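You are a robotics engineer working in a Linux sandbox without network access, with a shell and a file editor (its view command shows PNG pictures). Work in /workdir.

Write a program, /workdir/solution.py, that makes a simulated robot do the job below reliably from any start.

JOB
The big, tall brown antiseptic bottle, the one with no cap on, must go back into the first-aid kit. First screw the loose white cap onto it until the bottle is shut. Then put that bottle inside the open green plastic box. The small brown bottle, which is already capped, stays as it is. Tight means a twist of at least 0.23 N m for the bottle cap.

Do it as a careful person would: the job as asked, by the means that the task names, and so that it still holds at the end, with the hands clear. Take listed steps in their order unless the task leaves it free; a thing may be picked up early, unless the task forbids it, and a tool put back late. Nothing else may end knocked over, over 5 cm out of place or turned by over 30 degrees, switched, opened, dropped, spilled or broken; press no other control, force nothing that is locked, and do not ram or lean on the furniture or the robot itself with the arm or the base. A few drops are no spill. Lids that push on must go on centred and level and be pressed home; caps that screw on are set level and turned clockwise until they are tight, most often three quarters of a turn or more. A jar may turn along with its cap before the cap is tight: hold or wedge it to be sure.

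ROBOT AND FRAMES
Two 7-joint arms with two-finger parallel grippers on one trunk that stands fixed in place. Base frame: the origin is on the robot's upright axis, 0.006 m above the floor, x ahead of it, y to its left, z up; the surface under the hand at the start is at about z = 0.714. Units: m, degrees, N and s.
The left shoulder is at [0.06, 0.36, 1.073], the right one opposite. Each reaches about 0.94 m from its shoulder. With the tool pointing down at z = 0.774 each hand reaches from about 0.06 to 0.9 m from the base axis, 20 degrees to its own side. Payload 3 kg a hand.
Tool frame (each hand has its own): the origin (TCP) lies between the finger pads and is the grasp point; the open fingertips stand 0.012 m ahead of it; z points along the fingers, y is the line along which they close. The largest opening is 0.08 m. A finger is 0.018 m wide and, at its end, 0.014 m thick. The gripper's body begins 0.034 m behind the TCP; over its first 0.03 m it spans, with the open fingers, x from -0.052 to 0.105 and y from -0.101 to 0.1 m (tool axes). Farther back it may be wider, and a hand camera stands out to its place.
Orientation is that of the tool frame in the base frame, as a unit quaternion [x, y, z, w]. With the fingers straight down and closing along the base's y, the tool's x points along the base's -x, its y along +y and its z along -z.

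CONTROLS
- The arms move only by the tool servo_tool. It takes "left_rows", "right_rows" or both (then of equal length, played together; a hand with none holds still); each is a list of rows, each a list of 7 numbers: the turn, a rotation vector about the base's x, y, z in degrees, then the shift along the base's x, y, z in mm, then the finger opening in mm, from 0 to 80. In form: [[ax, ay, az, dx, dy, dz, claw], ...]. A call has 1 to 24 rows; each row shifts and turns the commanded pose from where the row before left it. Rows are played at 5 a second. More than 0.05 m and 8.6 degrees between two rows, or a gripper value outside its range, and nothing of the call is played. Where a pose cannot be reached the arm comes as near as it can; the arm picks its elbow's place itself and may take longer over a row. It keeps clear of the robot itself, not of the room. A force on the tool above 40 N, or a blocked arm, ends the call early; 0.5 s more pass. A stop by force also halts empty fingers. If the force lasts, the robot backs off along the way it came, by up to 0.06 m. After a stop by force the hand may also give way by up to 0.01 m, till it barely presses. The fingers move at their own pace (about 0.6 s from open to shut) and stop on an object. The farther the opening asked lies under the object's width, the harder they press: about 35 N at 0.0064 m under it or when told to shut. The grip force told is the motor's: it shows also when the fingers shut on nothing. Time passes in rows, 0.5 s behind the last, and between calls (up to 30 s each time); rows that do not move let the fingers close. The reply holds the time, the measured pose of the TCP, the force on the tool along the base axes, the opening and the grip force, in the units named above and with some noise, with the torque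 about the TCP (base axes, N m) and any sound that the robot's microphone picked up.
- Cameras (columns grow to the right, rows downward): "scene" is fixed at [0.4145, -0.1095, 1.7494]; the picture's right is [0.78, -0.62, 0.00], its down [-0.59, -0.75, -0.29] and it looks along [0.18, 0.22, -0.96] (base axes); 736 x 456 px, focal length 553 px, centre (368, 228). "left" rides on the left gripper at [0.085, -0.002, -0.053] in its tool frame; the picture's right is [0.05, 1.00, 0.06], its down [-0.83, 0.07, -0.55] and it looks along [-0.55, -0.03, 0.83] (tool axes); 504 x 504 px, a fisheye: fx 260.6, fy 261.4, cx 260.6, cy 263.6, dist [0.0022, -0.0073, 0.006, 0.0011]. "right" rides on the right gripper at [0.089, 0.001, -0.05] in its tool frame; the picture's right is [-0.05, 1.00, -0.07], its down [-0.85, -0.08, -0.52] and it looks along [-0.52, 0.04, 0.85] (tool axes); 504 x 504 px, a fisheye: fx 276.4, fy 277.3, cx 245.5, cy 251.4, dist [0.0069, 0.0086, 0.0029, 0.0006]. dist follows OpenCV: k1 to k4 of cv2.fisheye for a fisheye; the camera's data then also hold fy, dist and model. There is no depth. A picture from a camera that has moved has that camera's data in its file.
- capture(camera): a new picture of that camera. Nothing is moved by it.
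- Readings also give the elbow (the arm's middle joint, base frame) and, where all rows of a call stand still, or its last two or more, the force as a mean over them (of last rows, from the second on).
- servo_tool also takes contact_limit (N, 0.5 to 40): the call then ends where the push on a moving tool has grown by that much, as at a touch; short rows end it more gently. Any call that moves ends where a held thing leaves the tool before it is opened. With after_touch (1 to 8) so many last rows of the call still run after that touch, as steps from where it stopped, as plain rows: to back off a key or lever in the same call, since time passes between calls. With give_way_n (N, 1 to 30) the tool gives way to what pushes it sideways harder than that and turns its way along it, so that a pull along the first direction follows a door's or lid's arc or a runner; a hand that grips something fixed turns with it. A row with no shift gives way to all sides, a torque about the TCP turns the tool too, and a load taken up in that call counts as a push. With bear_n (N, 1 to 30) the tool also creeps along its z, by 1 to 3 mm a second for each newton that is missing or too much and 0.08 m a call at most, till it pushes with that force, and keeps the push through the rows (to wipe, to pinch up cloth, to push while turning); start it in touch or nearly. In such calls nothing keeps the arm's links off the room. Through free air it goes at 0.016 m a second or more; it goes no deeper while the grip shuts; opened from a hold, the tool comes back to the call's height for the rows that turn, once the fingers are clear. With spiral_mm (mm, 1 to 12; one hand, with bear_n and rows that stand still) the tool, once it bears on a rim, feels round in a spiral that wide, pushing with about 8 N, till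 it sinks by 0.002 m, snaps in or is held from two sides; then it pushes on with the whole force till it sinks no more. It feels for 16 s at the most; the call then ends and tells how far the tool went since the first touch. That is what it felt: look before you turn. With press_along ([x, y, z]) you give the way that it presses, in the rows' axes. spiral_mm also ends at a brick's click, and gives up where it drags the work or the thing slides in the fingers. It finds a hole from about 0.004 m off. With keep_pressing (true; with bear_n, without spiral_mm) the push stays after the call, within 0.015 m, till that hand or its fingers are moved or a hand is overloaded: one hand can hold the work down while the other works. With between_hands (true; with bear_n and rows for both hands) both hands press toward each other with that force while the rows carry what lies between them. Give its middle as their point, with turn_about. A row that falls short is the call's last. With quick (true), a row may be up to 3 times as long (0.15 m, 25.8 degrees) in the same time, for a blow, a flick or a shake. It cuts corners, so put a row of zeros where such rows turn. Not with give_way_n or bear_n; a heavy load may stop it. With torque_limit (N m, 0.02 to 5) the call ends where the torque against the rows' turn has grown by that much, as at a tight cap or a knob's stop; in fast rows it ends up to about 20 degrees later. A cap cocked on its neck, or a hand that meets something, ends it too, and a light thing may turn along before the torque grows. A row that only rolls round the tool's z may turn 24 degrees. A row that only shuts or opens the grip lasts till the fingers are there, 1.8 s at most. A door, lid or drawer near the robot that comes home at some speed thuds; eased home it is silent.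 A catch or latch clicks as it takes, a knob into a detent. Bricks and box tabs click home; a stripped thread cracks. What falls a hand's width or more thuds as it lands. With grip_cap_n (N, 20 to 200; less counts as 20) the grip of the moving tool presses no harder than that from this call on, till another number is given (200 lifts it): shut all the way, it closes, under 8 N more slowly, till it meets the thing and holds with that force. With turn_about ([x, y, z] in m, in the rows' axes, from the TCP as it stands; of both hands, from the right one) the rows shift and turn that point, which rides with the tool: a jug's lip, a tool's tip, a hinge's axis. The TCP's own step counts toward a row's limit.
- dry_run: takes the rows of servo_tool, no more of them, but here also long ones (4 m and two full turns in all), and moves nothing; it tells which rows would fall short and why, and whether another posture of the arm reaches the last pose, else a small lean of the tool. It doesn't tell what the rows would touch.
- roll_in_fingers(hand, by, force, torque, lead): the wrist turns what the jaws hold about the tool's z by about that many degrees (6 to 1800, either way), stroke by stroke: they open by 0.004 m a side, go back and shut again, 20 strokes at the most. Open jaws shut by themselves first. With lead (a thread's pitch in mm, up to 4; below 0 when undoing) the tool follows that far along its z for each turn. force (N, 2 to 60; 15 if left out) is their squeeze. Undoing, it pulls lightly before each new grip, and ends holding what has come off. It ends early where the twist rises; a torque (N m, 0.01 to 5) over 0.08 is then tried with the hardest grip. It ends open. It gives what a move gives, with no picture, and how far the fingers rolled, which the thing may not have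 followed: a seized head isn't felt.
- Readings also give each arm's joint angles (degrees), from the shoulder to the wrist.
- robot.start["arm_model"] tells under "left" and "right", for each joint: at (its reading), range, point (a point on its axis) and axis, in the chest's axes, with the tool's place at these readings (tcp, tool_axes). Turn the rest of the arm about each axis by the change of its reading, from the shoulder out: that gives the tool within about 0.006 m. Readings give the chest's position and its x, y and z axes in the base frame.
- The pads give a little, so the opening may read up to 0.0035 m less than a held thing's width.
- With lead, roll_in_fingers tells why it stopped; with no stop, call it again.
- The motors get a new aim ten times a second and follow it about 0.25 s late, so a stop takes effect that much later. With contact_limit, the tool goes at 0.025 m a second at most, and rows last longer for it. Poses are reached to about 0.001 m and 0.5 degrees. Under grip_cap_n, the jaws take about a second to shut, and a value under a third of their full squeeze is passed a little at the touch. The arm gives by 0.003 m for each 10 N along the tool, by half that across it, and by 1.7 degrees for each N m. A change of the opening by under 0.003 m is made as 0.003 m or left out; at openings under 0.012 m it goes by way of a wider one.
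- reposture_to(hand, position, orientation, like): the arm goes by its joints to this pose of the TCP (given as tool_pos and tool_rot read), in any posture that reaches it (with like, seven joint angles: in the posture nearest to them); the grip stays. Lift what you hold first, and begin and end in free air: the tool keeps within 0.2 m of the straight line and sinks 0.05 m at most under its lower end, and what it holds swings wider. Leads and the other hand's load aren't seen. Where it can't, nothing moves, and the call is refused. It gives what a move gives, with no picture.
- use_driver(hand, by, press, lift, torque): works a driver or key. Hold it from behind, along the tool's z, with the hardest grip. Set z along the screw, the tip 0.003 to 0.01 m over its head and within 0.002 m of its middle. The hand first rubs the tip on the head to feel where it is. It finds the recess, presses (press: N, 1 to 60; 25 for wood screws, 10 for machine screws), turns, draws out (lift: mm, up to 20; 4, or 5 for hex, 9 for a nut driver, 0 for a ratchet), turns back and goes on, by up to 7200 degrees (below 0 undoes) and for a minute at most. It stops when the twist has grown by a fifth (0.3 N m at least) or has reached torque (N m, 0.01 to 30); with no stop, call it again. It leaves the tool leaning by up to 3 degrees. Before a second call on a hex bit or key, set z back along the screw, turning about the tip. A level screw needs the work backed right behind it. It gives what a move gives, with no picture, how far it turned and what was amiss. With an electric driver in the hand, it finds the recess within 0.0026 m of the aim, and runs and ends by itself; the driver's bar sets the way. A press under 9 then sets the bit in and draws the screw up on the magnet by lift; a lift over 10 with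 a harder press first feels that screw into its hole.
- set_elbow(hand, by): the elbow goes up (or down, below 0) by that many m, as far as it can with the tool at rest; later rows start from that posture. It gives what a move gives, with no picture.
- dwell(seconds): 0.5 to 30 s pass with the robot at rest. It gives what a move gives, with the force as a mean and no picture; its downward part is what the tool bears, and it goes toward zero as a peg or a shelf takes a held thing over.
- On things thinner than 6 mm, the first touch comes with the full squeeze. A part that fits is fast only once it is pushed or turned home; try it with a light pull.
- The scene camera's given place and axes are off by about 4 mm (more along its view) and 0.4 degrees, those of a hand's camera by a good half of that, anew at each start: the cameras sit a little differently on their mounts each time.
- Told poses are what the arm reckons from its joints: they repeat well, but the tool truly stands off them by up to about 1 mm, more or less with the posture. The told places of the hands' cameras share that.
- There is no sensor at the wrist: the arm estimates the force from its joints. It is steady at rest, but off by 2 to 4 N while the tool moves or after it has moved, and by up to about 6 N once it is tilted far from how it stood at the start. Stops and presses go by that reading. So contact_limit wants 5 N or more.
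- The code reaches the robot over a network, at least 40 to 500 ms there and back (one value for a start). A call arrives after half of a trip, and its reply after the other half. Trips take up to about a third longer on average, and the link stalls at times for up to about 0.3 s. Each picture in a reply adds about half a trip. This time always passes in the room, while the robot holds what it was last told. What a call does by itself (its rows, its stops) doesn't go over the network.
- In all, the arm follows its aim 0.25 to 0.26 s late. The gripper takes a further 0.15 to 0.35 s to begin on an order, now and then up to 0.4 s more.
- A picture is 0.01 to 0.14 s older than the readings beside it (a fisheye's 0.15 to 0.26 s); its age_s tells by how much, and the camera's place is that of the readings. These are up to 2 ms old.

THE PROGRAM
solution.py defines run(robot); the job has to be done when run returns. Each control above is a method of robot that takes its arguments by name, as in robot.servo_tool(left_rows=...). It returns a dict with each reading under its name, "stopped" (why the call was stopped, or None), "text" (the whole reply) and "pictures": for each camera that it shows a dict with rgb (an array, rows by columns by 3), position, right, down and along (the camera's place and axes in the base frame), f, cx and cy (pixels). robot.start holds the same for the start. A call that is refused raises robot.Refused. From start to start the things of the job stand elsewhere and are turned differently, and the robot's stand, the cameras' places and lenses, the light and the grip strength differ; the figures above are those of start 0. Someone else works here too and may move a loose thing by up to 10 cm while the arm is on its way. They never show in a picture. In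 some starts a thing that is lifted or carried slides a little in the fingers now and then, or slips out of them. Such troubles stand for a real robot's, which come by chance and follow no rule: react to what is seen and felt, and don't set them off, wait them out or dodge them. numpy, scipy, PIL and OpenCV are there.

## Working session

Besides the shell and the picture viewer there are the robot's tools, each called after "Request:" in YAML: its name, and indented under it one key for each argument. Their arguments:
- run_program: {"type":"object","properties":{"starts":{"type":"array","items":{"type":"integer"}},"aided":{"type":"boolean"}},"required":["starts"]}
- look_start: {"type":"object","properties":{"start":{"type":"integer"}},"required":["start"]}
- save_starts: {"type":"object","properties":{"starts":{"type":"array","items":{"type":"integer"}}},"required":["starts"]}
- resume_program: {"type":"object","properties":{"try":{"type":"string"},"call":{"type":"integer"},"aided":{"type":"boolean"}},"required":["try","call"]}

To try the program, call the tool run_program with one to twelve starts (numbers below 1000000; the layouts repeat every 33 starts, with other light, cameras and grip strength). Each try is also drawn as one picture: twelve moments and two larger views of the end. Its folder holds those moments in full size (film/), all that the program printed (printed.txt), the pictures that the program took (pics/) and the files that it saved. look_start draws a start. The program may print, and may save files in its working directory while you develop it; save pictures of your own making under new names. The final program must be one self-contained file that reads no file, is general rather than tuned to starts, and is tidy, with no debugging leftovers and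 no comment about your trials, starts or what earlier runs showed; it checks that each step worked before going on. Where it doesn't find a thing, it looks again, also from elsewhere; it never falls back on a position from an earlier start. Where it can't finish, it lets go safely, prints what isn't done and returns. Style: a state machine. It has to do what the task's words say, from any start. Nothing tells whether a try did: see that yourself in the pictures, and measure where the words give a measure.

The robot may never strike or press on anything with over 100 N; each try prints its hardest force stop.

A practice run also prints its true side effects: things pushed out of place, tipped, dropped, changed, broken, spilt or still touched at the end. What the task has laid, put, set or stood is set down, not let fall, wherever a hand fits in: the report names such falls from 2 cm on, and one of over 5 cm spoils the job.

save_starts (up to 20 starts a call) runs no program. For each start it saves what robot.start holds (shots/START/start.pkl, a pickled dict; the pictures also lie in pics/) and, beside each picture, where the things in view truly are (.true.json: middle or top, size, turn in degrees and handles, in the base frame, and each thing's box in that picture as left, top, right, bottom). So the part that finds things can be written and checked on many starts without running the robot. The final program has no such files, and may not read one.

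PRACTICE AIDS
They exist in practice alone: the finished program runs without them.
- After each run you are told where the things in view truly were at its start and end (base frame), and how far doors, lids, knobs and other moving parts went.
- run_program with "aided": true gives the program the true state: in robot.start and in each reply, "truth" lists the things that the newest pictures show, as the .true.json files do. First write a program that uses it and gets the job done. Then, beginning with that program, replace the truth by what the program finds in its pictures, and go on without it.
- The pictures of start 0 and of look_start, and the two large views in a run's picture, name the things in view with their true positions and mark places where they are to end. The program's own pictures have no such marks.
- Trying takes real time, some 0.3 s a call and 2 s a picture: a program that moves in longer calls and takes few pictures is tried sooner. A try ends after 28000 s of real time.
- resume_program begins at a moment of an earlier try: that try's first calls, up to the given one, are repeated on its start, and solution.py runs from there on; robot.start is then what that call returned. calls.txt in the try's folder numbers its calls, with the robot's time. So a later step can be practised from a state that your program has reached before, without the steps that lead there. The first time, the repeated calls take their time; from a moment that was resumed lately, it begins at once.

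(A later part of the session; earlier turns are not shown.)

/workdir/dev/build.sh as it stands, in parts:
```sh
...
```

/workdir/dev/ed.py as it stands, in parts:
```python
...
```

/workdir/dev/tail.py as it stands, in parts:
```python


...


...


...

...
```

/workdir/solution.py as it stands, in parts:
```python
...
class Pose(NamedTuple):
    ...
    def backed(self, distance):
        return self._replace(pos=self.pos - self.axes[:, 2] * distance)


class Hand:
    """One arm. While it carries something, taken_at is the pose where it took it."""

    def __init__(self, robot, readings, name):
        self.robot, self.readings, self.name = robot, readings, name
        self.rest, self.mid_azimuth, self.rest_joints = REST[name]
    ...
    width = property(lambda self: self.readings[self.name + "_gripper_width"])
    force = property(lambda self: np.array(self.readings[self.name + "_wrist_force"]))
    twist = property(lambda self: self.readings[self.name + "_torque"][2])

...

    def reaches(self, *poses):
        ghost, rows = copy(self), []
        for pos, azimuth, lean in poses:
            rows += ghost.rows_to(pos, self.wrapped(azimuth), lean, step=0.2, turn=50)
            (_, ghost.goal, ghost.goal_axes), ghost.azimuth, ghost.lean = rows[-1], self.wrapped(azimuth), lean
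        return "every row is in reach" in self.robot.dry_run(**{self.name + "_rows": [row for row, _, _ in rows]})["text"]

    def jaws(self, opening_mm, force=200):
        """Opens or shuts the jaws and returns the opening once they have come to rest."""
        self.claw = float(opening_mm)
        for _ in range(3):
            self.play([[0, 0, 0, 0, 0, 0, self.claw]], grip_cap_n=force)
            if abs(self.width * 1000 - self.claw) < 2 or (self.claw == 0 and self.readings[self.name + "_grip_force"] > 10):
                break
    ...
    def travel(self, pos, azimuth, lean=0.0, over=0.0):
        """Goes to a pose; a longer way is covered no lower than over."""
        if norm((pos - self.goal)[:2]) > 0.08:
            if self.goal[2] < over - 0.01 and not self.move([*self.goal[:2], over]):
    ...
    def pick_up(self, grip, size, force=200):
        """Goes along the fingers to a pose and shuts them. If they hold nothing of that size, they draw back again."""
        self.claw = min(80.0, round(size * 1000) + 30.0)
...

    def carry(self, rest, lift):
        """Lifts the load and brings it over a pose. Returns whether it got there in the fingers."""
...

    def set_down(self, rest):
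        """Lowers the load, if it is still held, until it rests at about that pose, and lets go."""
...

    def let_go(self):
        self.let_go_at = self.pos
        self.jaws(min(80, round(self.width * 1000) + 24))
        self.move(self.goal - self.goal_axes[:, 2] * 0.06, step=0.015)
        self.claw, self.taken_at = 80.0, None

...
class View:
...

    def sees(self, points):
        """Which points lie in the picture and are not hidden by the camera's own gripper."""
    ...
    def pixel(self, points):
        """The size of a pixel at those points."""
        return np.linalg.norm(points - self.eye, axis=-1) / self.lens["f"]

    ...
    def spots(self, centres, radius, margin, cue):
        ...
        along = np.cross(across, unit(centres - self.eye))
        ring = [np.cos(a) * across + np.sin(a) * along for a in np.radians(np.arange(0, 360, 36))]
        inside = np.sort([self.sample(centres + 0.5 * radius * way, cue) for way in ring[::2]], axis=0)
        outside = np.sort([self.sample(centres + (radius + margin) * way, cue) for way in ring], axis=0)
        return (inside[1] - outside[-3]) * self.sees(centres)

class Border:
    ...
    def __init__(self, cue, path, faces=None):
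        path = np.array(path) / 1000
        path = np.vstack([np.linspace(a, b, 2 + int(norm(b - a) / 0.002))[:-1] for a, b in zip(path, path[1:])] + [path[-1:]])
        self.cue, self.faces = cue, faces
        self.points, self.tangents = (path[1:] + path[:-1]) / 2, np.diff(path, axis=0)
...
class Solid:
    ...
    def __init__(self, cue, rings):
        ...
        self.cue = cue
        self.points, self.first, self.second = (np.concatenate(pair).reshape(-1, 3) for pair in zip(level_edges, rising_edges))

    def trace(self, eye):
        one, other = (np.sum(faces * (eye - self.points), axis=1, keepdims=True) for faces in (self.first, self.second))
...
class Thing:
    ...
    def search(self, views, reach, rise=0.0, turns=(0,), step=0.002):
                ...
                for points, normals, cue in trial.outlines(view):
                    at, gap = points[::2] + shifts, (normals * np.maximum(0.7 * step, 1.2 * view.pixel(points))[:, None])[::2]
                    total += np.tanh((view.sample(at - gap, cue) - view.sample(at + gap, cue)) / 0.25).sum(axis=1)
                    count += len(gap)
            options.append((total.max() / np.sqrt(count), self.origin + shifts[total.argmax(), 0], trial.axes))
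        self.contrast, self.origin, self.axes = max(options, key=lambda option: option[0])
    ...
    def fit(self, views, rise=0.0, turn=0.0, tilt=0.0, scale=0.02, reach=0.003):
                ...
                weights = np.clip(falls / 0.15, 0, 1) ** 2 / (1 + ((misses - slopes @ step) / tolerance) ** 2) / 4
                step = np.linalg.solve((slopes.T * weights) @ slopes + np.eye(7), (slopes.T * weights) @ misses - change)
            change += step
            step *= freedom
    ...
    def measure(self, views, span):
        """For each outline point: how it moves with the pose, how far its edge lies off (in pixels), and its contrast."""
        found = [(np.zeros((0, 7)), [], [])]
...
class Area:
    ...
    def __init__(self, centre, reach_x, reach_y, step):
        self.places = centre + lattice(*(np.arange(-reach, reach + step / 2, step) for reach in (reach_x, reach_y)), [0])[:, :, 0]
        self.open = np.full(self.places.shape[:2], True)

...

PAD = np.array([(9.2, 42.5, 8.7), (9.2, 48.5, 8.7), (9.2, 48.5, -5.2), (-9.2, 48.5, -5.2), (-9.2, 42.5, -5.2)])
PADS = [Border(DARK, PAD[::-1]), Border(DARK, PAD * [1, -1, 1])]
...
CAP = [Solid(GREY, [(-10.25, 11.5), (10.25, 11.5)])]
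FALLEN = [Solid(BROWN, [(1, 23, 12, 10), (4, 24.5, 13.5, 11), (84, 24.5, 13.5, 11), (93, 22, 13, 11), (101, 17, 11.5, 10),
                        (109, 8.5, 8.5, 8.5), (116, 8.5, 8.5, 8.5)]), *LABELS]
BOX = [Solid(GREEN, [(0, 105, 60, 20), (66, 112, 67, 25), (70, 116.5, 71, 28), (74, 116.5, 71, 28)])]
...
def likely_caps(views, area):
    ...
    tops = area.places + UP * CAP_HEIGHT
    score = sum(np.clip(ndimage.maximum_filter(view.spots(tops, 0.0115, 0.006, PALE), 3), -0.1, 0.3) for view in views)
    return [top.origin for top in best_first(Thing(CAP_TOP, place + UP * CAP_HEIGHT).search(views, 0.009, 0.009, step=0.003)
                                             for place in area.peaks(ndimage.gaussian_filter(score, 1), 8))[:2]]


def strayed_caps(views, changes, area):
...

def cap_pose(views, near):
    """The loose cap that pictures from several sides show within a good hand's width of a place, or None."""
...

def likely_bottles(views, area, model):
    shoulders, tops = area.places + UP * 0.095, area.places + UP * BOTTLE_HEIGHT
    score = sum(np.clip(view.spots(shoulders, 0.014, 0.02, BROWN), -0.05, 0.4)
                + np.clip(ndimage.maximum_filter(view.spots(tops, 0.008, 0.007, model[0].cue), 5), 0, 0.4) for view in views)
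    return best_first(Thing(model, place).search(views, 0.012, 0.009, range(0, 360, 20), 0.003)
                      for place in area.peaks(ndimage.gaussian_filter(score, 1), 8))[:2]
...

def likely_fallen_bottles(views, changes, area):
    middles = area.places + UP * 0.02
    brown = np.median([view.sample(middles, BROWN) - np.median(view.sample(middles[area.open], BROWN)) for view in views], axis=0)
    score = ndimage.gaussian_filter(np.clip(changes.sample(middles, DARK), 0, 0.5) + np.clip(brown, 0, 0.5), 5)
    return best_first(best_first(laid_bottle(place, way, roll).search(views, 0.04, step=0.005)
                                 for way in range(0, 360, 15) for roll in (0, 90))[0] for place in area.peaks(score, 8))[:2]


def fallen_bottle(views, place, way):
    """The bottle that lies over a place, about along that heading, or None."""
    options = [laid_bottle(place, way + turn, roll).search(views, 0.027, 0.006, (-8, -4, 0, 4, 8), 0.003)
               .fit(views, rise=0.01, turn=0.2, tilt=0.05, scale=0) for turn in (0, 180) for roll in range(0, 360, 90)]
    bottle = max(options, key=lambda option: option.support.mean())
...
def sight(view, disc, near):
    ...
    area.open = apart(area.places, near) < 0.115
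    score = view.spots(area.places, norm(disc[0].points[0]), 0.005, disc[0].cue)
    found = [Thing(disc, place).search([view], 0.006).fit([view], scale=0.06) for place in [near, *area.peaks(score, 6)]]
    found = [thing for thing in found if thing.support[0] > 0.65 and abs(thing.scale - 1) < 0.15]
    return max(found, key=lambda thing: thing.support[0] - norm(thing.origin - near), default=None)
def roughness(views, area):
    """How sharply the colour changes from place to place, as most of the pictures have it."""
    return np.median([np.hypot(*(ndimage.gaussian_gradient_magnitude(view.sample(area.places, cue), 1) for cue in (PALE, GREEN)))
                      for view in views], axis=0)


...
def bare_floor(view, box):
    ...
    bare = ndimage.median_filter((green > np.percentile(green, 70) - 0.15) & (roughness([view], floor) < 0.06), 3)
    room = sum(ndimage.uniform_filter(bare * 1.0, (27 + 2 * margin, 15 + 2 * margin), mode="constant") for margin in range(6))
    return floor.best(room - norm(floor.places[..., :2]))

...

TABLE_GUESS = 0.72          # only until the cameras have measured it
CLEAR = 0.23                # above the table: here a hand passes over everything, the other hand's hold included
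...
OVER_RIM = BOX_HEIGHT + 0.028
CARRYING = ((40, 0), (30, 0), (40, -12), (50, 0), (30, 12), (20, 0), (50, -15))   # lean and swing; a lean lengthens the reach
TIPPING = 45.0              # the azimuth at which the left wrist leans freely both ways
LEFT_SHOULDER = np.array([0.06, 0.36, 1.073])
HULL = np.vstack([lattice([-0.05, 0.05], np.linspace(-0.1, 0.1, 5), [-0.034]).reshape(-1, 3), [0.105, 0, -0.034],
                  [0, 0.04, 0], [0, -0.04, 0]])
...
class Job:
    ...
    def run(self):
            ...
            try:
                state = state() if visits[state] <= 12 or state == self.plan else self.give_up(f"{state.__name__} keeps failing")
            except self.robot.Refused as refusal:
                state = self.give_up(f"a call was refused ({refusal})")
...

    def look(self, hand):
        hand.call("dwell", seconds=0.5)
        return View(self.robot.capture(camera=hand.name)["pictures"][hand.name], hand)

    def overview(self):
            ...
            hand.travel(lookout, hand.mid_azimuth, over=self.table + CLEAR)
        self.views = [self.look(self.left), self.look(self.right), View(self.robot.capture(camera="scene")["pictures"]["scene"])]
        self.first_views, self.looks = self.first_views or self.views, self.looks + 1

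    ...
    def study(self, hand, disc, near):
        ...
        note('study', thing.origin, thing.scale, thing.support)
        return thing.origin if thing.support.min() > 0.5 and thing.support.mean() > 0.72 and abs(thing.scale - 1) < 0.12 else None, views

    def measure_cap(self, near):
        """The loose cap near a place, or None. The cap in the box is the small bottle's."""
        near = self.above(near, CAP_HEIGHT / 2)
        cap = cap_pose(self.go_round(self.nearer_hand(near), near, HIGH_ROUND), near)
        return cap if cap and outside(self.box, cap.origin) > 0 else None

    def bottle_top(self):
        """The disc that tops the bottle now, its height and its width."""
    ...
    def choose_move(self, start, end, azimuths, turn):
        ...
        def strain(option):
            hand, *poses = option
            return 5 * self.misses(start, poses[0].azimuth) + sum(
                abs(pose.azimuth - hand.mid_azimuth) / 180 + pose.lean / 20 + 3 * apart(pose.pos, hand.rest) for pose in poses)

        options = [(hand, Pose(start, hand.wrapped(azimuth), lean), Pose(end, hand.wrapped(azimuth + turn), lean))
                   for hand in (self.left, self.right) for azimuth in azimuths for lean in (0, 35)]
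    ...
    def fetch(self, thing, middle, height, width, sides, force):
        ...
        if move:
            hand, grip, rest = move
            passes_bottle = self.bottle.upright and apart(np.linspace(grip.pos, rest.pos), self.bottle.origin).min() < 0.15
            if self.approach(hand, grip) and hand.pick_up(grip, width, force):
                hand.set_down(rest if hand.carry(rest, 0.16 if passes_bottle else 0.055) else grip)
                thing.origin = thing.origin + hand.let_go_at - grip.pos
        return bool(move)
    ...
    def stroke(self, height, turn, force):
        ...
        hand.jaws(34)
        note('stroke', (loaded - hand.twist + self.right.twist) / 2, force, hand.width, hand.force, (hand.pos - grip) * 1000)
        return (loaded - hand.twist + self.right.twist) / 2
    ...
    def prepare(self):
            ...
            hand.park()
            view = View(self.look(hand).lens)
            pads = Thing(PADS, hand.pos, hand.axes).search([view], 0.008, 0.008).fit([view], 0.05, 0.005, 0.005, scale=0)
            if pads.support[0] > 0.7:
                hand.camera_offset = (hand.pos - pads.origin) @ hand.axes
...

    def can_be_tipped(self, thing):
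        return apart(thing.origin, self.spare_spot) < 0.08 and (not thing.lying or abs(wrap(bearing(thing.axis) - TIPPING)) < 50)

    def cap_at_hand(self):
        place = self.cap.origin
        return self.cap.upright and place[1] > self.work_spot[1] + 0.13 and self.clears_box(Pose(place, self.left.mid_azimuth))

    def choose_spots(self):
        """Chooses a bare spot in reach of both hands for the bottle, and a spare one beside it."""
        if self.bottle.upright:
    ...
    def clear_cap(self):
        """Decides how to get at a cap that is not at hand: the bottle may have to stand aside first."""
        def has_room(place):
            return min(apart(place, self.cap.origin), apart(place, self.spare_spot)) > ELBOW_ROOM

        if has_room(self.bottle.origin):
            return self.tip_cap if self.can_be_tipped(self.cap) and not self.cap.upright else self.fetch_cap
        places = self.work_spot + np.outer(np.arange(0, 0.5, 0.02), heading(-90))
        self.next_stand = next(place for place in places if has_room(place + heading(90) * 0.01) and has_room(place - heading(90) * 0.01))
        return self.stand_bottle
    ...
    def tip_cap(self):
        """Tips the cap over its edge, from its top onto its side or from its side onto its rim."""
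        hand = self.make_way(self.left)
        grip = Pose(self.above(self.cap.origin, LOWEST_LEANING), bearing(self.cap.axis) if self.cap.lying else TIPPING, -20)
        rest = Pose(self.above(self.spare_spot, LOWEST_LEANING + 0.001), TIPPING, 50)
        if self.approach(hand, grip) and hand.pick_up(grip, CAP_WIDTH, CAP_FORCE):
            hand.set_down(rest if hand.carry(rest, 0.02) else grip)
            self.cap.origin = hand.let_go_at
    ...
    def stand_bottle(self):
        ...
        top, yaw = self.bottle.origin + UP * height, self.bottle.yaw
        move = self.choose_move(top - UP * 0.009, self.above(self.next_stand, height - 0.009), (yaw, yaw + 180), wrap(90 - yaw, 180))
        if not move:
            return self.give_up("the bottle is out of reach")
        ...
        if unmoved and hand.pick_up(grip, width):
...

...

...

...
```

```bash
cd /workdir && cp -r src dev/src_v2b && cat > /tmp/e.py <<'P'
exec(open('/workdir/dev/ed.py').read())
with F('arms') as f:
    f('''        return self._replace(pos=self.pos - self.axes[:, 2] * distance)

''','''        return self._replace(pos=self.pos - self.axes[:, 2] * distance)


def nearest_pass(way, place):
    """How near a way through some poses comes to a place."""
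    return min(apart(np.linspace(start.pos, end.pos), place).min() for start, end in zip(way, way[1:]))

''')
    f('''    force = property(lambda self: np.array(self.readings[self.name + "_wrist_force"]))
''','''    squeeze = property(lambda self: self.readings[self.name + "_grip_force"])
''')
    f.span('    def reaches(','    def jaws(','''    def reaches(self, *poses):
        """Whether the arm could go through those poses, one after the other."""
        ghost, rows = copy(self), []
        for pos, azimuth, lean in poses:
            rows += ghost.rows_to(pos, self.wrapped(azimuth), lean, step=0.2, turn=50)
            _, ghost.goal, ghost.goal_axes = rows[-1]
            ghost.azimuth, ghost.lean = self.wrapped(azimuth), lean
        reply = self.robot.dry_run(**{self.name + "_rows": [row for row, _, _ in rows]})
        return "every row is in reach" in reply["text"]

''')
    f('''(self.claw == 0 and self.readings[self.name + "_grip_force"] > 10)''','''(self.claw == 0 and self.squeeze > 10)''')
    f('''        if norm((pos - self.goal)[:2]) > 0.08:''','''        if apart(pos, self.goal) > 0.08:''')
    f('''"""Goes along the fingers to a pose and shuts them. If they hold nothing of that size, they draw back again."""''','''"""Goes along the fingers to a pose and shuts them. If they hold nothing of that size, they draw back."""''')
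    f.span('    def carry(','    def set_down(','''    def carry(self, lift, *way):
        """Lifts the load and takes it along over some poses. Returns whether it got there in the fingers."""
        return (self.move(*self.taken_at.raised(lift), step=min(0.025, lift / 4))
                and all(self.move(*pose.raised(lift), step=0.008, turn=4) for pose in way))

''')
    f('''    def let_go(self):
        self.let_go_at = self.pos
''','''    def let_go(self):
        if self.taken_at and self.width < 0.008:
            print(f"The load has slipped out of the {self.name} hand.")
        self.let_go_at = self.pos
''')
with F('vision') as f:
    f('''        path = np.vstack([np.linspace(a, b, 2 + int(norm(b - a) / 0.002))[:-1] for a, b in zip(path, path[1:])] + [path[-1:]])
''','''        legs = [np.linspace(start, end, 2 + int(norm(end - start) / 0.002))[:-1] for start, end in zip(path, path[1:])]
        path = np.vstack([*legs, path[-1]])
''')
    f('''        self.points, self.first, self.second = (np.concatenate(pair).reshape(-1, 3) for pair in zip(level_edges, rising_edges))
''','''        self.points, self.first, self.second = (np.concatenate(pair).reshape(-1, 3)
                                                for pair in zip(level_edges, rising_edges))
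''')
    f('''                    at, gap = points[::2] + shifts, (normals * np.maximum(0.7 * step, 1.2 * view.pixel(points))[:, None])[::2]
                    total += np.tanh((view.sample(at - gap, cue) - view.sample(at + gap, cue)) / 0.25).sum(axis=1)
                    count += len(gap)
''','''                    gaps = (normals * np.maximum(0.7 * step, 1.2 * view.pixel(points))[:, None])[::2]
                    total += np.tanh(view.fall(points[::2] + shifts, gaps, cue) / 0.25).sum(axis=1)
                    count += len(gaps)
''')
    f('''    def sees(self, points):''','''    def fall(self, points, gaps, cue):
        """By how much the cue falls across each point."""
        return self.sample(points - gaps, cue) - self.sample(points + gaps, cue)

    def sees(self, points):''')
    f('''        return np.linalg.norm(points - self.eye, axis=-1) / self.lens["f"]''','''        return norm(points - self.eye) / self.lens["f"]''')
    f('''                step = np.linalg.solve((slopes.T * weights) @ slopes + np.eye(7), (slopes.T * weights) @ misses - change)
''','''                weighted = slopes.T * weights
                step = np.linalg.solve(weighted @ slopes + np.eye(7), weighted @ misses - change)
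''')
    f('''"""For each outline point: how it moves with the pose, how far its edge lies off (in pixels), and its contrast."""''','''"""For each outline point: how it moves with the pose, how many pixels its edge lies off, and its contrast."""''')
    f('''        self.places = centre + lattice(*(np.arange(-reach, reach + step / 2, step) for reach in (reach_x, reach_y)), [0])[:, :, 0]
''','''        xs, ys = (np.arange(-reach, reach + step / 2, step) for reach in (reach_x, reach_y))
        self.places = centre + lattice(xs, ys, [0])[:, :, 0]
''')
    f('''        ring = [np.cos(a) * across + np.sin(a) * along for a in np.radians(np.arange(0, 360, 36))]
        inside = np.sort([self.sample(centres + 0.5 * radius * way, cue) for way in ring[::2]], axis=0)
        outside = np.sort([self.sample(centres + (radius + margin) * way, cue) for way in ring], axis=0)
''','''        ways = [np.cos(a) * across + np.sin(a) * along for a in np.radians(np.arange(0, 360, 36))]
        inside = np.sort([self.sample(centres + 0.5 * radius * way, cue) for way in ways[::2]], axis=0)
        outside = np.sort([self.sample(centres + (radius + margin) * way, cue) for way in ways], axis=0)
''')
    f('''        return (inside[1] - outside[-3]) * self.sees(centres)''','''        return (inner[1] - outer[-3]) * self.sees(centres)''')
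    f('        inside = np.sort','        inner = np.sort'); f('        outside = np.sort','        outer = np.sort')
with F('things') as f:
    f('''FALLEN = [Solid(BROWN, [(1, 23, 12, 10), (4, 24.5, 13.5, 11), (84, 24.5, 13.5, 11), (93, 22, 13, 11), (101, 17, 11.5, 10),
                        (109, 8.5, 8.5, 8.5), (116, 8.5, 8.5, 8.5)]), *LABELS]''','''FALLEN = [Solid(BROWN, [(1, 23, 12, 10), (4, 24.5, 13.5, 11), (84, 24.5, 13.5, 11), (93, 22, 13, 11),
                        (101, 17, 11.5, 10), (109, 8.5, 8.5, 8.5), (116, 8.5, 8.5, 8.5)]), *LABELS]''')
    f('''PAD = np.array(''','''# Models, in mm: lists of the parts whose outlines show in a picture.
PAD = np.array(''')
    f('''    score = sum(np.clip(ndimage.maximum_filter(view.spots(tops, 0.0115, 0.006, PALE), 3), -0.1, 0.3) for view in views)
    return [top.origin for top in best_first(Thing(CAP_TOP, place + UP * CAP_HEIGHT).search(views, 0.009, 0.009, step=0.003)
                                             for place in area.peaks(ndimage.gaussian_filter(score, 1), 8))[:2]]
''','''    score = sum(np.clip(ndimage.maximum_filter(view.spots(tops, 0.0115, 0.006, PALE), 3), -0.1, 0.3) for view in views)
    guesses = best_first(Thing(CAP_TOP, place + UP * CAP_HEIGHT).search(views, 0.009, 0.009, step=0.003)
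                         for place in area.peaks(ndimage.gaussian_filter(score, 1), 8))
    return [top.origin for top in guesses[:2]]
''')
    f.span('def cap_pose(','def likely_bottles(','''def cap_pose(views, near, least):
    """The loose cap that pictures from several sides show within a good hand's width of a place, or None."""
    area = Area(near, 0.12, 0.12, 0.003)
    score = sum(np.clip(view.spots(area.places, 0.013, 0.007, GREY), 0, 0.25) for view in views)
    guesses = [Thing(CAP, place, axes) for place in [near, *area.peaks(ndimage.gaussian_filter(score, 1), 3)]
               for axes in [np.eye(3), *map(laid, range(0, 180, 45))]]
    cap = best_borne_out([guess.search(views, 0.012, 0.012, (-15, 0, 15), 0.003)
                          .fit(views, rise=0.01, turn=0.2, scale=0) for guess in guesses], least)
    if cap and not points_to_top(views, cap):
        cap.axes = cap.axes * [1, -1, -1]
    return cap


def points_to_top(views, cap):
    """Whether the cap's axis points to its closed end. The open end is darker in the middle than at the rim."""
    view = max(views, key=lambda view: abs(unit(view.eye - cap.origin) @ cap.axis))
    end = np.sign((view.eye - cap.origin) @ cap.axis)
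    middle, rim = (np.median(view.sample(cap.origin + ring(end * 10.25, radius) @ cap.axes.T / 1000, DARK))
                   for radius in (5, 10.3))
    note('hollow', middle - rim)
    return (middle > rim + 0.21) != (end > 0)


def slide_in_fingers(view, middle):
    """How far a held cap hangs below where its middle should be."""
    def contrast(drop):
        return sum(np.tanh(10 * np.abs(view.fall(points, 0.0006 * normals, DARK))).mean()
                   for points, normals, _ in Thing(CAP, middle - UP * drop).outlines(view))

    return max(np.arange(-0.002, 0.016, 0.0005), key=contrast)


''')
    f('''    shoulders, tops = area.places + UP * 0.095, area.places + UP * BOTTLE_HEIGHT
    score = sum(np.clip(view.spots(shoulders, 0.014, 0.02, BROWN), -0.05, 0.4)
                + np.clip(ndimage.maximum_filter(view.spots(tops, 0.008, 0.007, model[0].cue), 5), 0, 0.4) for view in views)
''','''    shoulders, tops, cue = area.places + UP * 0.095, area.places + UP * BOTTLE_HEIGHT, model[0].cue
    score = sum(np.clip(view.spots(shoulders, 0.014, 0.02, BROWN), -0.05, 0.4)
                + np.clip(ndimage.maximum_filter(view.spots(tops, 0.008, 0.007, cue), 5), 0, 0.4) for view in views)
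''')
    f.span('def likely_fallen_bottles(','def fallen_bottle(','''def likely_fallen_bottles(views, changes, area):
    def best_at(place):
        return best_first(laid_bottle(place, way, roll).search(views, 0.04, step=0.005)
                          for way in range(0, 360, 15) for roll in (0, 90))[0]

    middles = area.places + UP * 0.02
    browns = [view.sample(middles, BROWN) - np.median(view.sample(middles[area.open], BROWN)) for view in views]
    score = np.clip(changes.sample(middles, DARK), 0, 0.5) + np.clip(np.median(browns, axis=0), 0, 0.5)
    return best_first(map(best_at, area.peaks(ndimage.gaussian_filter(score, 5), 8)))[:2]


''')
    f('''    score = view.spots(area.places, norm(disc[0].points[0]), 0.005, disc[0].cue)
    found = [Thing(disc, place).search([view], 0.006).fit([view], scale=0.06) for place in [near, *area.peaks(score, 6)]]
''','''    places = [near, *area.peaks(view.spots(area.places, norm(disc[0].points[0]), 0.005, disc[0].cue), 6)]
    found = [Thing(disc, place).search([view], 0.006).fit([view], scale=0.06) for place in places]
''')
    f('''    return np.median([np.hypot(*(ndimage.gaussian_gradient_magnitude(view.sample(area.places, cue), 1) for cue in (PALE, GREEN)))
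                      for view in views], axis=0)
''','''    def slope(view, cue):
        return ndimage.gaussian_gradient_magnitude(view.sample(area.places, cue), 1)

    return np.median([np.hypot(slope(view, PALE), slope(view, GREEN)) for view in views], axis=0)
''')
    f('''    room = sum(ndimage.uniform_filter(bare * 1.0, (27 + 2 * margin, 15 + 2 * margin), mode="constant") for margin in range(6))
''','''    room = sum(ndimage.uniform_filter(bare * 1.0, (27 + more, 15 + more), mode="constant") for more in range(0, 12, 2))
''')
with F('job') as f:
    f('''CARRYING = ((40, 0), (30, 0), (40, -12), (50, 0), (30, 12), (20, 0), (50, -15))   # lean and swing; a lean lengthens the reach
''','')
    f('''HULL = np.vstack(''','''
# Leans and swings of the hand that takes the bottle to the box; a lean lengthens the reach.
CARRYING = ((40, 0), (30, 0), (40, -12), (50, 0), (30, 12), (20, 0), (50, -15))
# The gripper's foremost points, in tool axes.
HULL = np.vstack(''')
    f('''                state = state() if visits[state] <= 12 or state == self.plan else self.give_up(f"{state.__name__} keeps failing")
''','''                stuck = visits[state] > MOST_VISITS and state != self.plan
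                state = self.give_up(f"{state.__name__} keeps failing") if stuck else state()
''')
    f('''TABLE_GUESS = 0.72 ''','''MOST_VISITS = 12            # of any one state
TABLE_GUESS = 0.72 ''')
    f('''        self.views = [self.look(self.left), self.look(self.right), View(self.robot.capture(camera="scene")["pictures"]["scene"])]
''','''        self.views = [self.look(self.left), self.look(self.right), View(self.picture("scene"))]
''')
    f('''    def look(self, hand):
        hand.call("dwell", seconds=0.5)
        return View(self.robot.capture(camera=hand.name)["pictures"][hand.name], hand)
''','''    def picture(self, camera):
        return self.robot.capture(camera=camera)["pictures"][camera]

    def look(self, hand):
        hand.call("dwell", seconds=0.5)
        return View(self.picture(hand.name), hand)
''')
    f('''        return thing.origin if thing.support.min() > 0.5 and thing.support.mean() > 0.72 and abs(thing.scale - 1) < 0.12 else None, views
''','''        sure = thing.support.min() > 0.5 and thing.support.mean() > 0.72 and abs(thing.scale - 1) < 0.12
        return thing.origin if sure else None, views
''')
    f.span('    def measure_cap(','    def bottle_top(','''    def measure_cap(self, near):
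        """The loose cap near a place, or None. An unclear sighting counts only after a search for a better one."""
        near = self.above(near, CAP_HEIGHT / 2)
        cap = cap_pose(self.go_round(self.nearer_hand(near), near, HIGH_ROUND), near, 0.68 if self.looks < 2 else 0.55)
        return cap if cap and outside(self.box, cap.origin) > 0 else None

''')
    f('''            return 5 * self.misses(start, poses[0].azimuth) + sum(
                abs(pose.azimuth - hand.mid_azimuth) / 180 + pose.lean / 20 + 3 * apart(pose.pos, hand.rest) for pose in poses)
''','''            return 5 * self.misses(start, poses[0].azimuth) + sum(
                abs(azimuth - hand.mid_azimuth) / 180 + lean / 20 + 3 * apart(pos, hand.rest)
                for pos, azimuth, lean in poses)
''')
    f('''            passes_bottle = self.bottle.upright and apart(np.linspace(grip.pos, rest.pos), self.bottle.origin).min() < 0.15
''','''            passes_bottle = self.bottle.upright and nearest_pass([grip, rest], self.bottle.origin) < 0.15
''')
    f('hand.carry(rest, 0.16 if passes_bottle else 0.055)','hand.carry(0.16 if passes_bottle else 0.055, rest)')
    f('hand.carry(rest, 0.02)','hand.carry(0.02, rest)')
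    f('hand.carry(rest, OVER_RIM)','hand.carry(OVER_RIM, rest)')
    f('force, hand.width, hand.force, (hand.pos - grip) * 1000)','force, hand.width, (hand.pos - grip) * 1000)')
    f("(hand.pos - seat.pos) * 1000, hand.force, (level","(hand.pos - seat.pos) * 1000, (level")
    f("(hand.pos - seat.pos) * 1000, hand.force)","(hand.pos - seat.pos) * 1000)")
    f('''            view = View(self.look(hand).lens)
            pads = Thing(PADS, hand.pos, hand.axes).search([view], 0.008, 0.008).fit([view], 0.05, 0.005, 0.005, scale=0)
''','''            views = [View(self.look(hand).lens)]
            pads = Thing(PADS, hand.pos, hand.axes).search(views, 0.008, 0.008)
            pads.fit(views, rise=0.05, turn=0.005, tilt=0.005, scale=0)
''')
    f.span('    def can_be_tipped(','    def choose_spots(','''    def can_be_tipped(self, thing):
        lined_up = not thing.lying or abs(wrap(bearing(thing.axis) - TIPPING)) < 50
        return lined_up and apart(thing.origin, self.spare_spot) < 0.08

    def cap_at_hand(self):
        grip = Pose(self.cap.origin, self.left.mid_azimuth)
        return self.cap.upright and grip.pos[1] > self.work_spot[1] + 0.13 and self.clears_box(grip)

''')
    f('''        def has_room(place):
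            return min(apart(place, self.cap.origin), apart(place, self.spare_spot)) > ELBOW_ROOM

        if has_room(self.bottle.origin):''','''        def room(place):
            return min(apart(place, self.cap.origin), apart(place, self.spare_spot))

        if room(self.bottle.origin) > ELBOW_ROOM:''')
    f('''if has_room(place + heading(90) * 0.01) and has_room(place - heading(90) * 0.01))''','''if room(place) > ELBOW_ROOM + 0.01)''')
    f('''        hand = self.make_way(self.left)
        grip = Pose(self.above(self.cap.origin, LOWEST_LEANING), bearing(self.cap.axis) if self.cap.lying else TIPPING, -20)
''','''        hand, azimuth = self.make_way(self.left), bearing(self.cap.axis) if self.cap.lying else TIPPING
        grip = Pose(self.above(self.cap.origin, LOWEST_LEANING), azimuth, -20)
''')
    f('''        move = self.choose_move(top - UP * 0.009, self.above(self.next_stand, height - 0.009), (yaw, yaw + 180), wrap(90 - yaw, 180))
''','''        start, end = top - UP * 0.009, self.above(self.next_stand, height - 0.009)
        move = self.choose_move(start, end, (yaw, yaw + 180), wrap(90 - yaw, 180))
''')
    f('''        hand, grip, rest = move
        self.approach(hand, grip)
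''','''        hand, grip, rest = move
        detour = grip._replace(pos=np.array([end[0], *start[1:]]))
        way = max([rest], [detour, rest], key=lambda way: min(0.06, nearest_pass([grip, *way], self.cap.origin)))
        self.approach(hand, grip)
''')
    f('''            arrived = hand.carry(rest, 0.025)
            peek(hand)
            hand.set_down(rest if arrived else grip)
''','''            hand.set_down(rest if hand.carry(0.025, *way) else grip)
''')
    f.span('    def hold_bottle(','        hand.move(*grip.raised(0.002))','''    def hold_bottle(self):
        """The right hand takes the bottle's body from the side, its camera underneath, while the left one watches."""
        def comes_to(pose):
            hand.move(*pose)
            seen = sight(self.look(self.left), MOUTH, foot + UP * BOTTLE_HEIGHT)
            return seen and apart(seen.origin, foot) < 0.006

        hand, foot = self.right, self.bottle.origin
        azimuth = 270 + wrap(self.bottle.yaw - 90, 180)
        grip = Pose(foot + heading(azimuth) * 0.014 + UP * 0.078, azimuth, -60)
        beside = grip.backed(0.07)
        self.make_way(self.left).travel(self.above(foot, CLEAR), self.left.mid_azimuth, over=self.table + CLEAR)
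        if not (comes_to(beside.raised(0.1)) and comes_to(beside) and hand.pick_up(grip, BODY_WIDTH)):
            hand.park()
            return self.check_bottle
''')
    f('''        seat = grip._replace(pos=self.mouth + UP * (SEATED_HEIGHT - BOTTLE_HEIGHT) + (grip.pos - self.cap_top) * [0, 1, 1])
''','''        seated_top = self.mouth + UP * (SEATED_HEIGHT - BOTTLE_HEIGHT)
        seat = grip._replace(pos=seated_top + (grip.pos - self.cap_top) * [0, 1, 1])
''')
    f('''"""Turns the cap stroke by stroke until it is clearly tight. The grip grows while the pads slip short of that."""''','''"""Turns the cap stroke by stroke until it is clearly tight. The grip grows if the pads slip short of that."""''')
    f('''        hand, top = self.left, self.above(self.bottle.origin, CAPPED_HEIGHT)
        for lean, swing in CARRYING:
            self.stow = Pose(self.berth + UP * (CAPPED_HEIGHT - 0.013), bearing(self.berth - LEFT_SHOULDER) + swing, lean)
            grip = Pose(top - UP * 0.01, self.stow.azimuth + 90 + wrap(self.bottle.yaw - self.box.yaw - 90, 180), lean)
            if hand.reaches(grip.backed(0.08).raised(0.045), grip.raised(OVER_RIM), self.stow.raised(OVER_RIM), self.stow):
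                break
''','''        hand, top = self.left, self.above(self.bottle.origin, CAPPED_HEIGHT)
        for lean, swing in CARRYING:
            stow = Pose(self.berth + UP * (CAPPED_HEIGHT - 0.013), bearing(self.berth - LEFT_SHOULDER) + swing, lean)
            grip = Pose(top - UP * 0.01, stow.azimuth + 90 + wrap(self.bottle.yaw - self.box.yaw - 90, 180), lean)
            if hand.reaches(grip.backed(0.08).raised(0.045), grip.raised(OVER_RIM), stow.raised(OVER_RIM), stow):
                break
''')
    f('''        if seen and apart(seen.origin, top) < 0.008 and hand.pick_up(grip._replace(pos=seen.origin - UP * 0.01), CAP_WIDTH):
            return self.stow_bottle
        return self.check_bottle
''','''        unmoved = seen and apart(seen.origin, top) < 0.008
        if unmoved and hand.pick_up(grip._replace(pos=seen.origin - UP * 0.01), CAP_WIDTH):
            self.stow = stow
            return self.stow_bottle
        return self.check_bottle
''')
    f('''        print(f"Stopped, as {reason}. Not done:", "" if self.shut else "the bottle is not shut;", "the bottle is not seen in the box.")
''','''        lacking = "not seen in the box" if self.shut else "neither shut nor in the box"
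        print(f"Stopped, as {reason}. Not done: the bottle is {lacking}.")
''')
P
python3 /tmp/e.py && dev/build.sh final && awk 'length>120 {print length": "$0}' solution.py
cat > dev/lint.py <<'P'
import ast,builtins,symtable,re,collections
src=open('/workdir/solution.py').read();top=symtable.symtable(src,'s','exec')
G={s.get_name() for s in top.get_symbols() if s.is_assigned() or s.is_imported() or s.is_namespace()}
def walk(t):
    for s in t.get_symbols():
        if s.is_global() and s.is_referenced() and s.get_name() not in G and not hasattr(builtins,s.get_name()): print('undefined',s.get_name(),t.get_name())
        if t.get_type()=='function' and s.is_local() and not s.is_referenced() and s.get_name() not in('_','.0') and not any(s.get_name() in [x.get_name() for x in c.get_symbols()] for c in t.get_children()): print('unused local',s.get_name(),t.get_name())
    for c in t.get_children(): walk(c)
walk(top)
tree=ast.parse(src);loads=collections.Counter();defs=set(G)
for n in ast.walk(tree):
    if isinstance(n,ast.Name) and isinstance(n.ctx,ast.Load): loads[n.id]+=1
    if isinstance(n,ast.Attribute):
        if isinstance(n.ctx,ast.Load): loads[n.attr]+=1
        else: defs.add(n.attr)
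    if isinstance(n,ast.FunctionDef): defs.add(n.name)
    if isinstance(n,ast.ClassDef):
        for b in n.body:
            if isinstance(b,ast.Assign): defs.add(b.targets[0].id)
print('unused',[d for d in defs if not loads[d] and not d.startswith('__')])
print('self attrs undefined',{n.attr for n in ast.walk(tree) if isinstance(n,ast.Attribute) and isinstance(n.value,ast.Name) and n.value.id in('self','hand','view','thing') and n.attr not in defs})
P
python3 dev/lint.py
```

```text
1219 solution.py
unused local radius spots
unused local margin spots
unused local cue spots
unused local along spots
unused local half_width label
unused local top label
unused local views fallen_bottle
unused local place fallen_bottle
unused local way fallen_bottle
unused local slope roughness
unused local end choose_move
unused local azimuths choose_move
unused local turn choose_move
unused local arm raise_bottle
unused []
self attrs undefined {'_replace'}
```

```bash
cd /workdir && cat > dev/shift.py <<'P'


def _wrap(name, attr, nth=1):
    orig = getattr(Job, name)
    def f(self):
        c = self.__dict__.setdefault('_n', Counter()); c[name] += 1
        if '_rng' not in self.__dict__: self._rng = np.random.default_rng(int(self.robot.start['left_tool_pos'][0] * 1e4))
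        if c[name] == nth:
            d = heading(self._rng.uniform(0, 360)) * 0.095
            t = getattr(self, attr); t.origin = t.origin + d; note('SHIFT', name, d)
        return orig(self)
    f.__name__ = name
    setattr(Job, name, f)
for _n, _a in (('stand_bottle', 'bottle'), ('hold_bottle', 'bottle'), ('pick_cap', 'cap'), ('choose_berth', 'box'), ('pick_bottle', 'bottle')): _wrap(_n, _a)
P
dev/build.sh dev/shift.py
```

```text
1296 solution.py
```

Request:
run_program:
  starts: [2014,2032,2025,2030,2027,2031]

```text
start 2014: the program ran to its end; ended at 406 s after 290 calls; force stops 0; side effects: none; picture: runs/023_start2014/film.png
truly, at the start (base frame, m): antiseptic bottle middle [0.613, 0.268, 0.783], turned -161.0 degrees; first-aid box middle [0.84, 0.183, 0.754], turned -83.0 degrees; tablet strip middle [0.774, 0.002, 0.73], turned -74.0 degrees; plaster pack middle [0.764, 0.0, 0.722], turned -75.0 degrees; bottle cap middle [0.555, 0.194, 0.727], turned -91.0 degrees; tube cap middle [0.841, 0.012, 0.727], turned 13.0 degrees; antiseptic bottle middle [0.759, 0.174, 0.732], turned 7.0 degrees; ointment tube middle [0.833, 0.048, 0.722], turned 13.0 degrees; medicine spoon middle [0.817, 0.128, 0.723], turned -81.0 degrees; crepe bandage middle [0.883, 0.064, 0.738]; bottle cap middle [0.753, 0.216, 0.732], turned 7.0 degrees; vitamin strip middle [0.82, 0.167, 0.722], turned -82.0 degrees; short tablet strip middle [0.772, 0.233, 0.735], turned 97.0 degrees; empty foil wrapper middle [0.847, 0.153, 0.726], its own corners [[0.814, 0.155, 0.725], [0.827, 0.127, 0.726], [0.88, 0.15, 0.725], [0.867, 0.179, 0.724]], 100% lying open; cut tablet strip middle [0.787, 0.206, 0.722], turned -83.0 degrees
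truly, at the end (base frame, m): antiseptic bottle middle [0.842, 0.218, 0.786], turned -173.0 degrees; first-aid box middle [0.84, 0.183, 0.754], turned -83.0 degrees; bottle cap middle [0.842, 0.218, 0.845], turned -172.0 degrees; tablet strip middle [0.713, 0.285, 0.719], turned 11.0 degrees; bottle cap middle [0.753, 0.216, 0.732], turned 7.0 degrees; tape spool middle [0.77, 0.315, 0.729], turned -83.0 degrees; short tablet strip middle [0.772, 0.233, 0.735], turned 97.0 degrees
The load has slipped out of the left hand.
The cap took a twist of 0.37 N m.
Done: the bottle is shut and in the box.

start 2032: the program ran to its end; ended at 426 s after 272 calls; force stops 0; side effects: none; picture: runs/023_start2032/film.png
truly, at the start (base frame, m): antiseptic bottle middle [0.529, 0.14, 0.781], turned -111.0 degrees; first-aid box middle [0.82, 0.063, 0.752], turned -86.0 degrees; bottle cap middle [0.546, 0.076, 0.725], turned -52.0 degrees; tablet strip middle [0.72, -0.082, 0.728], turned -121.0 degrees; plaster pack middle [0.711, -0.076, 0.72], turned -121.0 degrees; tablet strip middle [0.698, 0.171, 0.718], turned 8.0 degrees; tape spool middle [0.756, 0.198, 0.728], turned -86.0 degrees; tube cap middle [0.813, -0.108, 0.725], turned 10.0 degrees; antiseptic bottle middle [0.739, 0.058, 0.73], turned 4.0 degrees; bottle cap middle [0.735, 0.101, 0.73], turned 4.0 degrees; ointment tube middle [0.806, -0.071, 0.72], turned 10.0 degrees; short tablet strip middle [0.755, 0.117, 0.733], turned 94.0 degrees
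truly, at the end (base frame, m): antiseptic bottle middle [0.824, 0.098, 0.784], turned -176.0 degrees; first-aid box middle [0.82, 0.063, 0.752], turned -86.0 degrees; bottle cap middle [0.824, 0.098, 0.843], turned -138.0 degrees; tablet strip middle [0.698, 0.171, 0.718], turned 8.0 degrees; tape spool middle [0.756, 0.198, 0.728], turned -86.0 degrees
The cap took a twist of 0.38 N m.
Done: the bottle is shut and in the box.

start 2025: the program ran to its end; ended at 421 s after 283 calls; force stops 0; side effects: none; picture: runs/023_start2025/film.png
truly, at the start (base frame, m): antiseptic bottle middle [0.411, -0.164, 0.785], turned 131.0 degrees; first-aid box middle [0.835, 0.087, 0.756], turned -87.0 degrees; bottle cap middle [0.751, 0.127, 0.734], turned 3.0 degrees; tablet strip middle [0.717, 0.199, 0.721], turned 6.0 degrees; short tablet strip middle [0.771, 0.142, 0.737], turned 92.0 degrees; bottle cap middle [0.555, 0.115, 0.729], turned -42.0 degrees; tape spool middle [0.776, 0.224, 0.731], turned -88.0 degrees; antiseptic bottle middle [0.753, 0.084, 0.734], turned 3.0 degrees; cotton wool wad middle [0.794, 0.174, 0.728]; cut tablet strip middle [0.784, 0.115, 0.724], turned -87.0 degrees; eye drop carton middle [0.816, 0.219, 0.733], turned -90.0 degrees; vitamin strip middle [0.813, 0.073, 0.725], turned -87.0 degrees; tablet strip middle [0.708, -0.037, 0.731], turned -107.0 degrees; medicine spoon middle [0.807, 0.034, 0.725], turned -86.0 degrees; empty foil wrapper middle [0.84, 0.056, 0.728], its own corners [[0.807, 0.061, 0.728], [0.817, 0.032, 0.728], [0.872, 0.051, 0.727], [0.862, 0.08, 0.727]], 100% lying open; plaster pack middle [0.699, -0.033, 0.724], turned -107.0 degrees
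truly, at the end (base frame, m): antiseptic bottle middle [0.838, 0.122, 0.788], turned 2.0 degrees; first-aid box middle [0.835, 0.087, 0.756], turned -87.0 degrees; bottle cap middle [0.838, 0.122, 0.847], turned -131.0 degrees; tablet strip middle [0.717, 0.199, 0.721], turned 6.0 degrees
The cap took a twist of 0.36 N m.
Done: the bottle is shut and in the box.

start 2030: the program ran to its end; ended at 409 s after 286 calls; force stops 0; side effects: none; picture: runs/023_start2030/film.png
truly, at the start (base frame, m): antiseptic bottle middle [0.631, 0.104, 0.793], turned 171.0 degrees; first-aid box middle [0.862, 0.118, 0.764], turned -88.0 degrees; tablet strip middle [0.773, -0.034, 0.741], turned -82.0 degrees; plaster pack middle [0.762, -0.034, 0.732], turned -82.0 degrees; tube cap middle [0.848, -0.055, 0.738], turned 8.0 degrees; ointment tube middle [0.842, -0.016, 0.733], turned 8.0 degrees; bottle cap middle [0.599, 0.157, 0.737], turned -104.0 degrees
truly, at the end (base frame, m): antiseptic bottle middle [0.869, 0.153, 0.796], turned 1.0 degrees; first-aid box middle [0.862, 0.118, 0.764], turned -88.0 degrees; bottle cap middle [0.869, 0.153, 0.855], turned 168.0 degrees; tablet strip middle [0.745, 0.231, 0.73], turned 6.0 degrees
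The cap took a twist of 0.39 N m.
Done: the bottle is shut and in the box.

start 2027: the program ran to its end; ended at 394 s after 276 calls; force stops 0; side effects: none; picture: runs/023_start2027/film.png
truly, at the start (base frame, m): antiseptic bottle middle [0.489, 0.083, 0.787], turned 76.0 degrees; first-aid box middle [0.833, -0.032, 0.758], turned -94.0 degrees; tablet strip middle [0.716, -0.164, 0.734], turned -108.0 degrees; plaster pack middle [0.706, -0.16, 0.726], turned -108.0 degrees; tablet strip middle [0.728, 0.092, 0.724], turned 0.0 degrees; tape spool middle [0.789, 0.111, 0.735], turned -94.0 degrees; tube cap middle [0.801, -0.202, 0.732], turned 2.0 degrees; ointment tube middle [0.8, -0.163, 0.727], turned 2.0 degrees; bottle cap middle [0.567, 0.037, 0.732], turned -36.0 degrees; antiseptic bottle middle [0.751, -0.026, 0.737], turned -4.0 degrees; crepe bandage middle [0.852, -0.157, 0.743]; eye drop carton middle [0.828, 0.102, 0.736], turned -96.0 degrees; medicine spoon middle [0.799, -0.082, 0.728], turned -92.0 degrees; short tablet strip middle [0.775, 0.03, 0.739], turned 86.0 degrees; cotton wool wad middle [0.804, 0.06, 0.731]; bottle cap middle [0.754, 0.017, 0.736], turned -4.0 degrees
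truly, at the end (base frame, m): antiseptic bottle middle [0.84, 0.002, 0.79], turned -4.0 degrees; first-aid box middle [0.833, -0.032, 0.758], turned -94.0 degrees
The cap took a twist of 0.33 N m.
Done: the bottle is shut and in the box.

start 2031: the program ran to its end; ended at 555 s after 397 calls; force stops 0; side effects: none; picture: runs/023_start2031/film.png
truly, at the start (base frame, m): antiseptic bottle middle [0.615, -0.032, 0.791], turned 157.0 degrees; first-aid box middle [0.857, -0.028, 0.762], turned -92.0 degrees; tablet strip middle [0.714, -0.168, 0.738], turned -100.0 degrees; plaster pack middle [0.704, -0.166, 0.731], turned -100.0 degrees; bottle cap middle [0.588, 0.036, 0.736], turned -133.0 degrees; tube cap middle [0.829, -0.198, 0.736], turned 3.0 degrees; ointment tube middle [0.827, -0.16, 0.731], turned 3.0 degrees; antiseptic bottle middle [0.775, -0.024, 0.741], turned -2.0 degrees; tablet strip middle [0.748, 0.094, 0.728], turned 1.0 degrees; medicine spoon middle [0.824, -0.079, 0.732], turned -91.0 degrees; crepe bandage middle [0.879, -0.152, 0.747]; tape spool middle [0.809, 0.114, 0.739], turned -93.0 degrees; bottle cap middle [0.777, 0.019, 0.741], turned -2.0 degrees; vitamin strip middle [0.834, -0.04, 0.731], turned -92.0 degrees
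truly, at the end (base frame, m): antiseptic bottle middle [0.452, -0.202, 0.791], turned 88.0 degrees; first-aid box middle [0.857, -0.028, 0.762], turned -92.0 degrees; bottle cap middle [0.452, -0.202, 0.851], turned -165.0 degrees
truly, parts that move: left bench drawer slides from 0 (shut) to 330 (open) mm: 0 at the start, 0 to 0 on the way, 0 at the end
The load has slipped out of the left hand.
The load has slipped out of the left hand.
The load has slipped out of the left hand.
The cap took a twist of 0.43 N m.
Stopped, as the box is out of reach. Not done: the bottle is not seen in the box.
```

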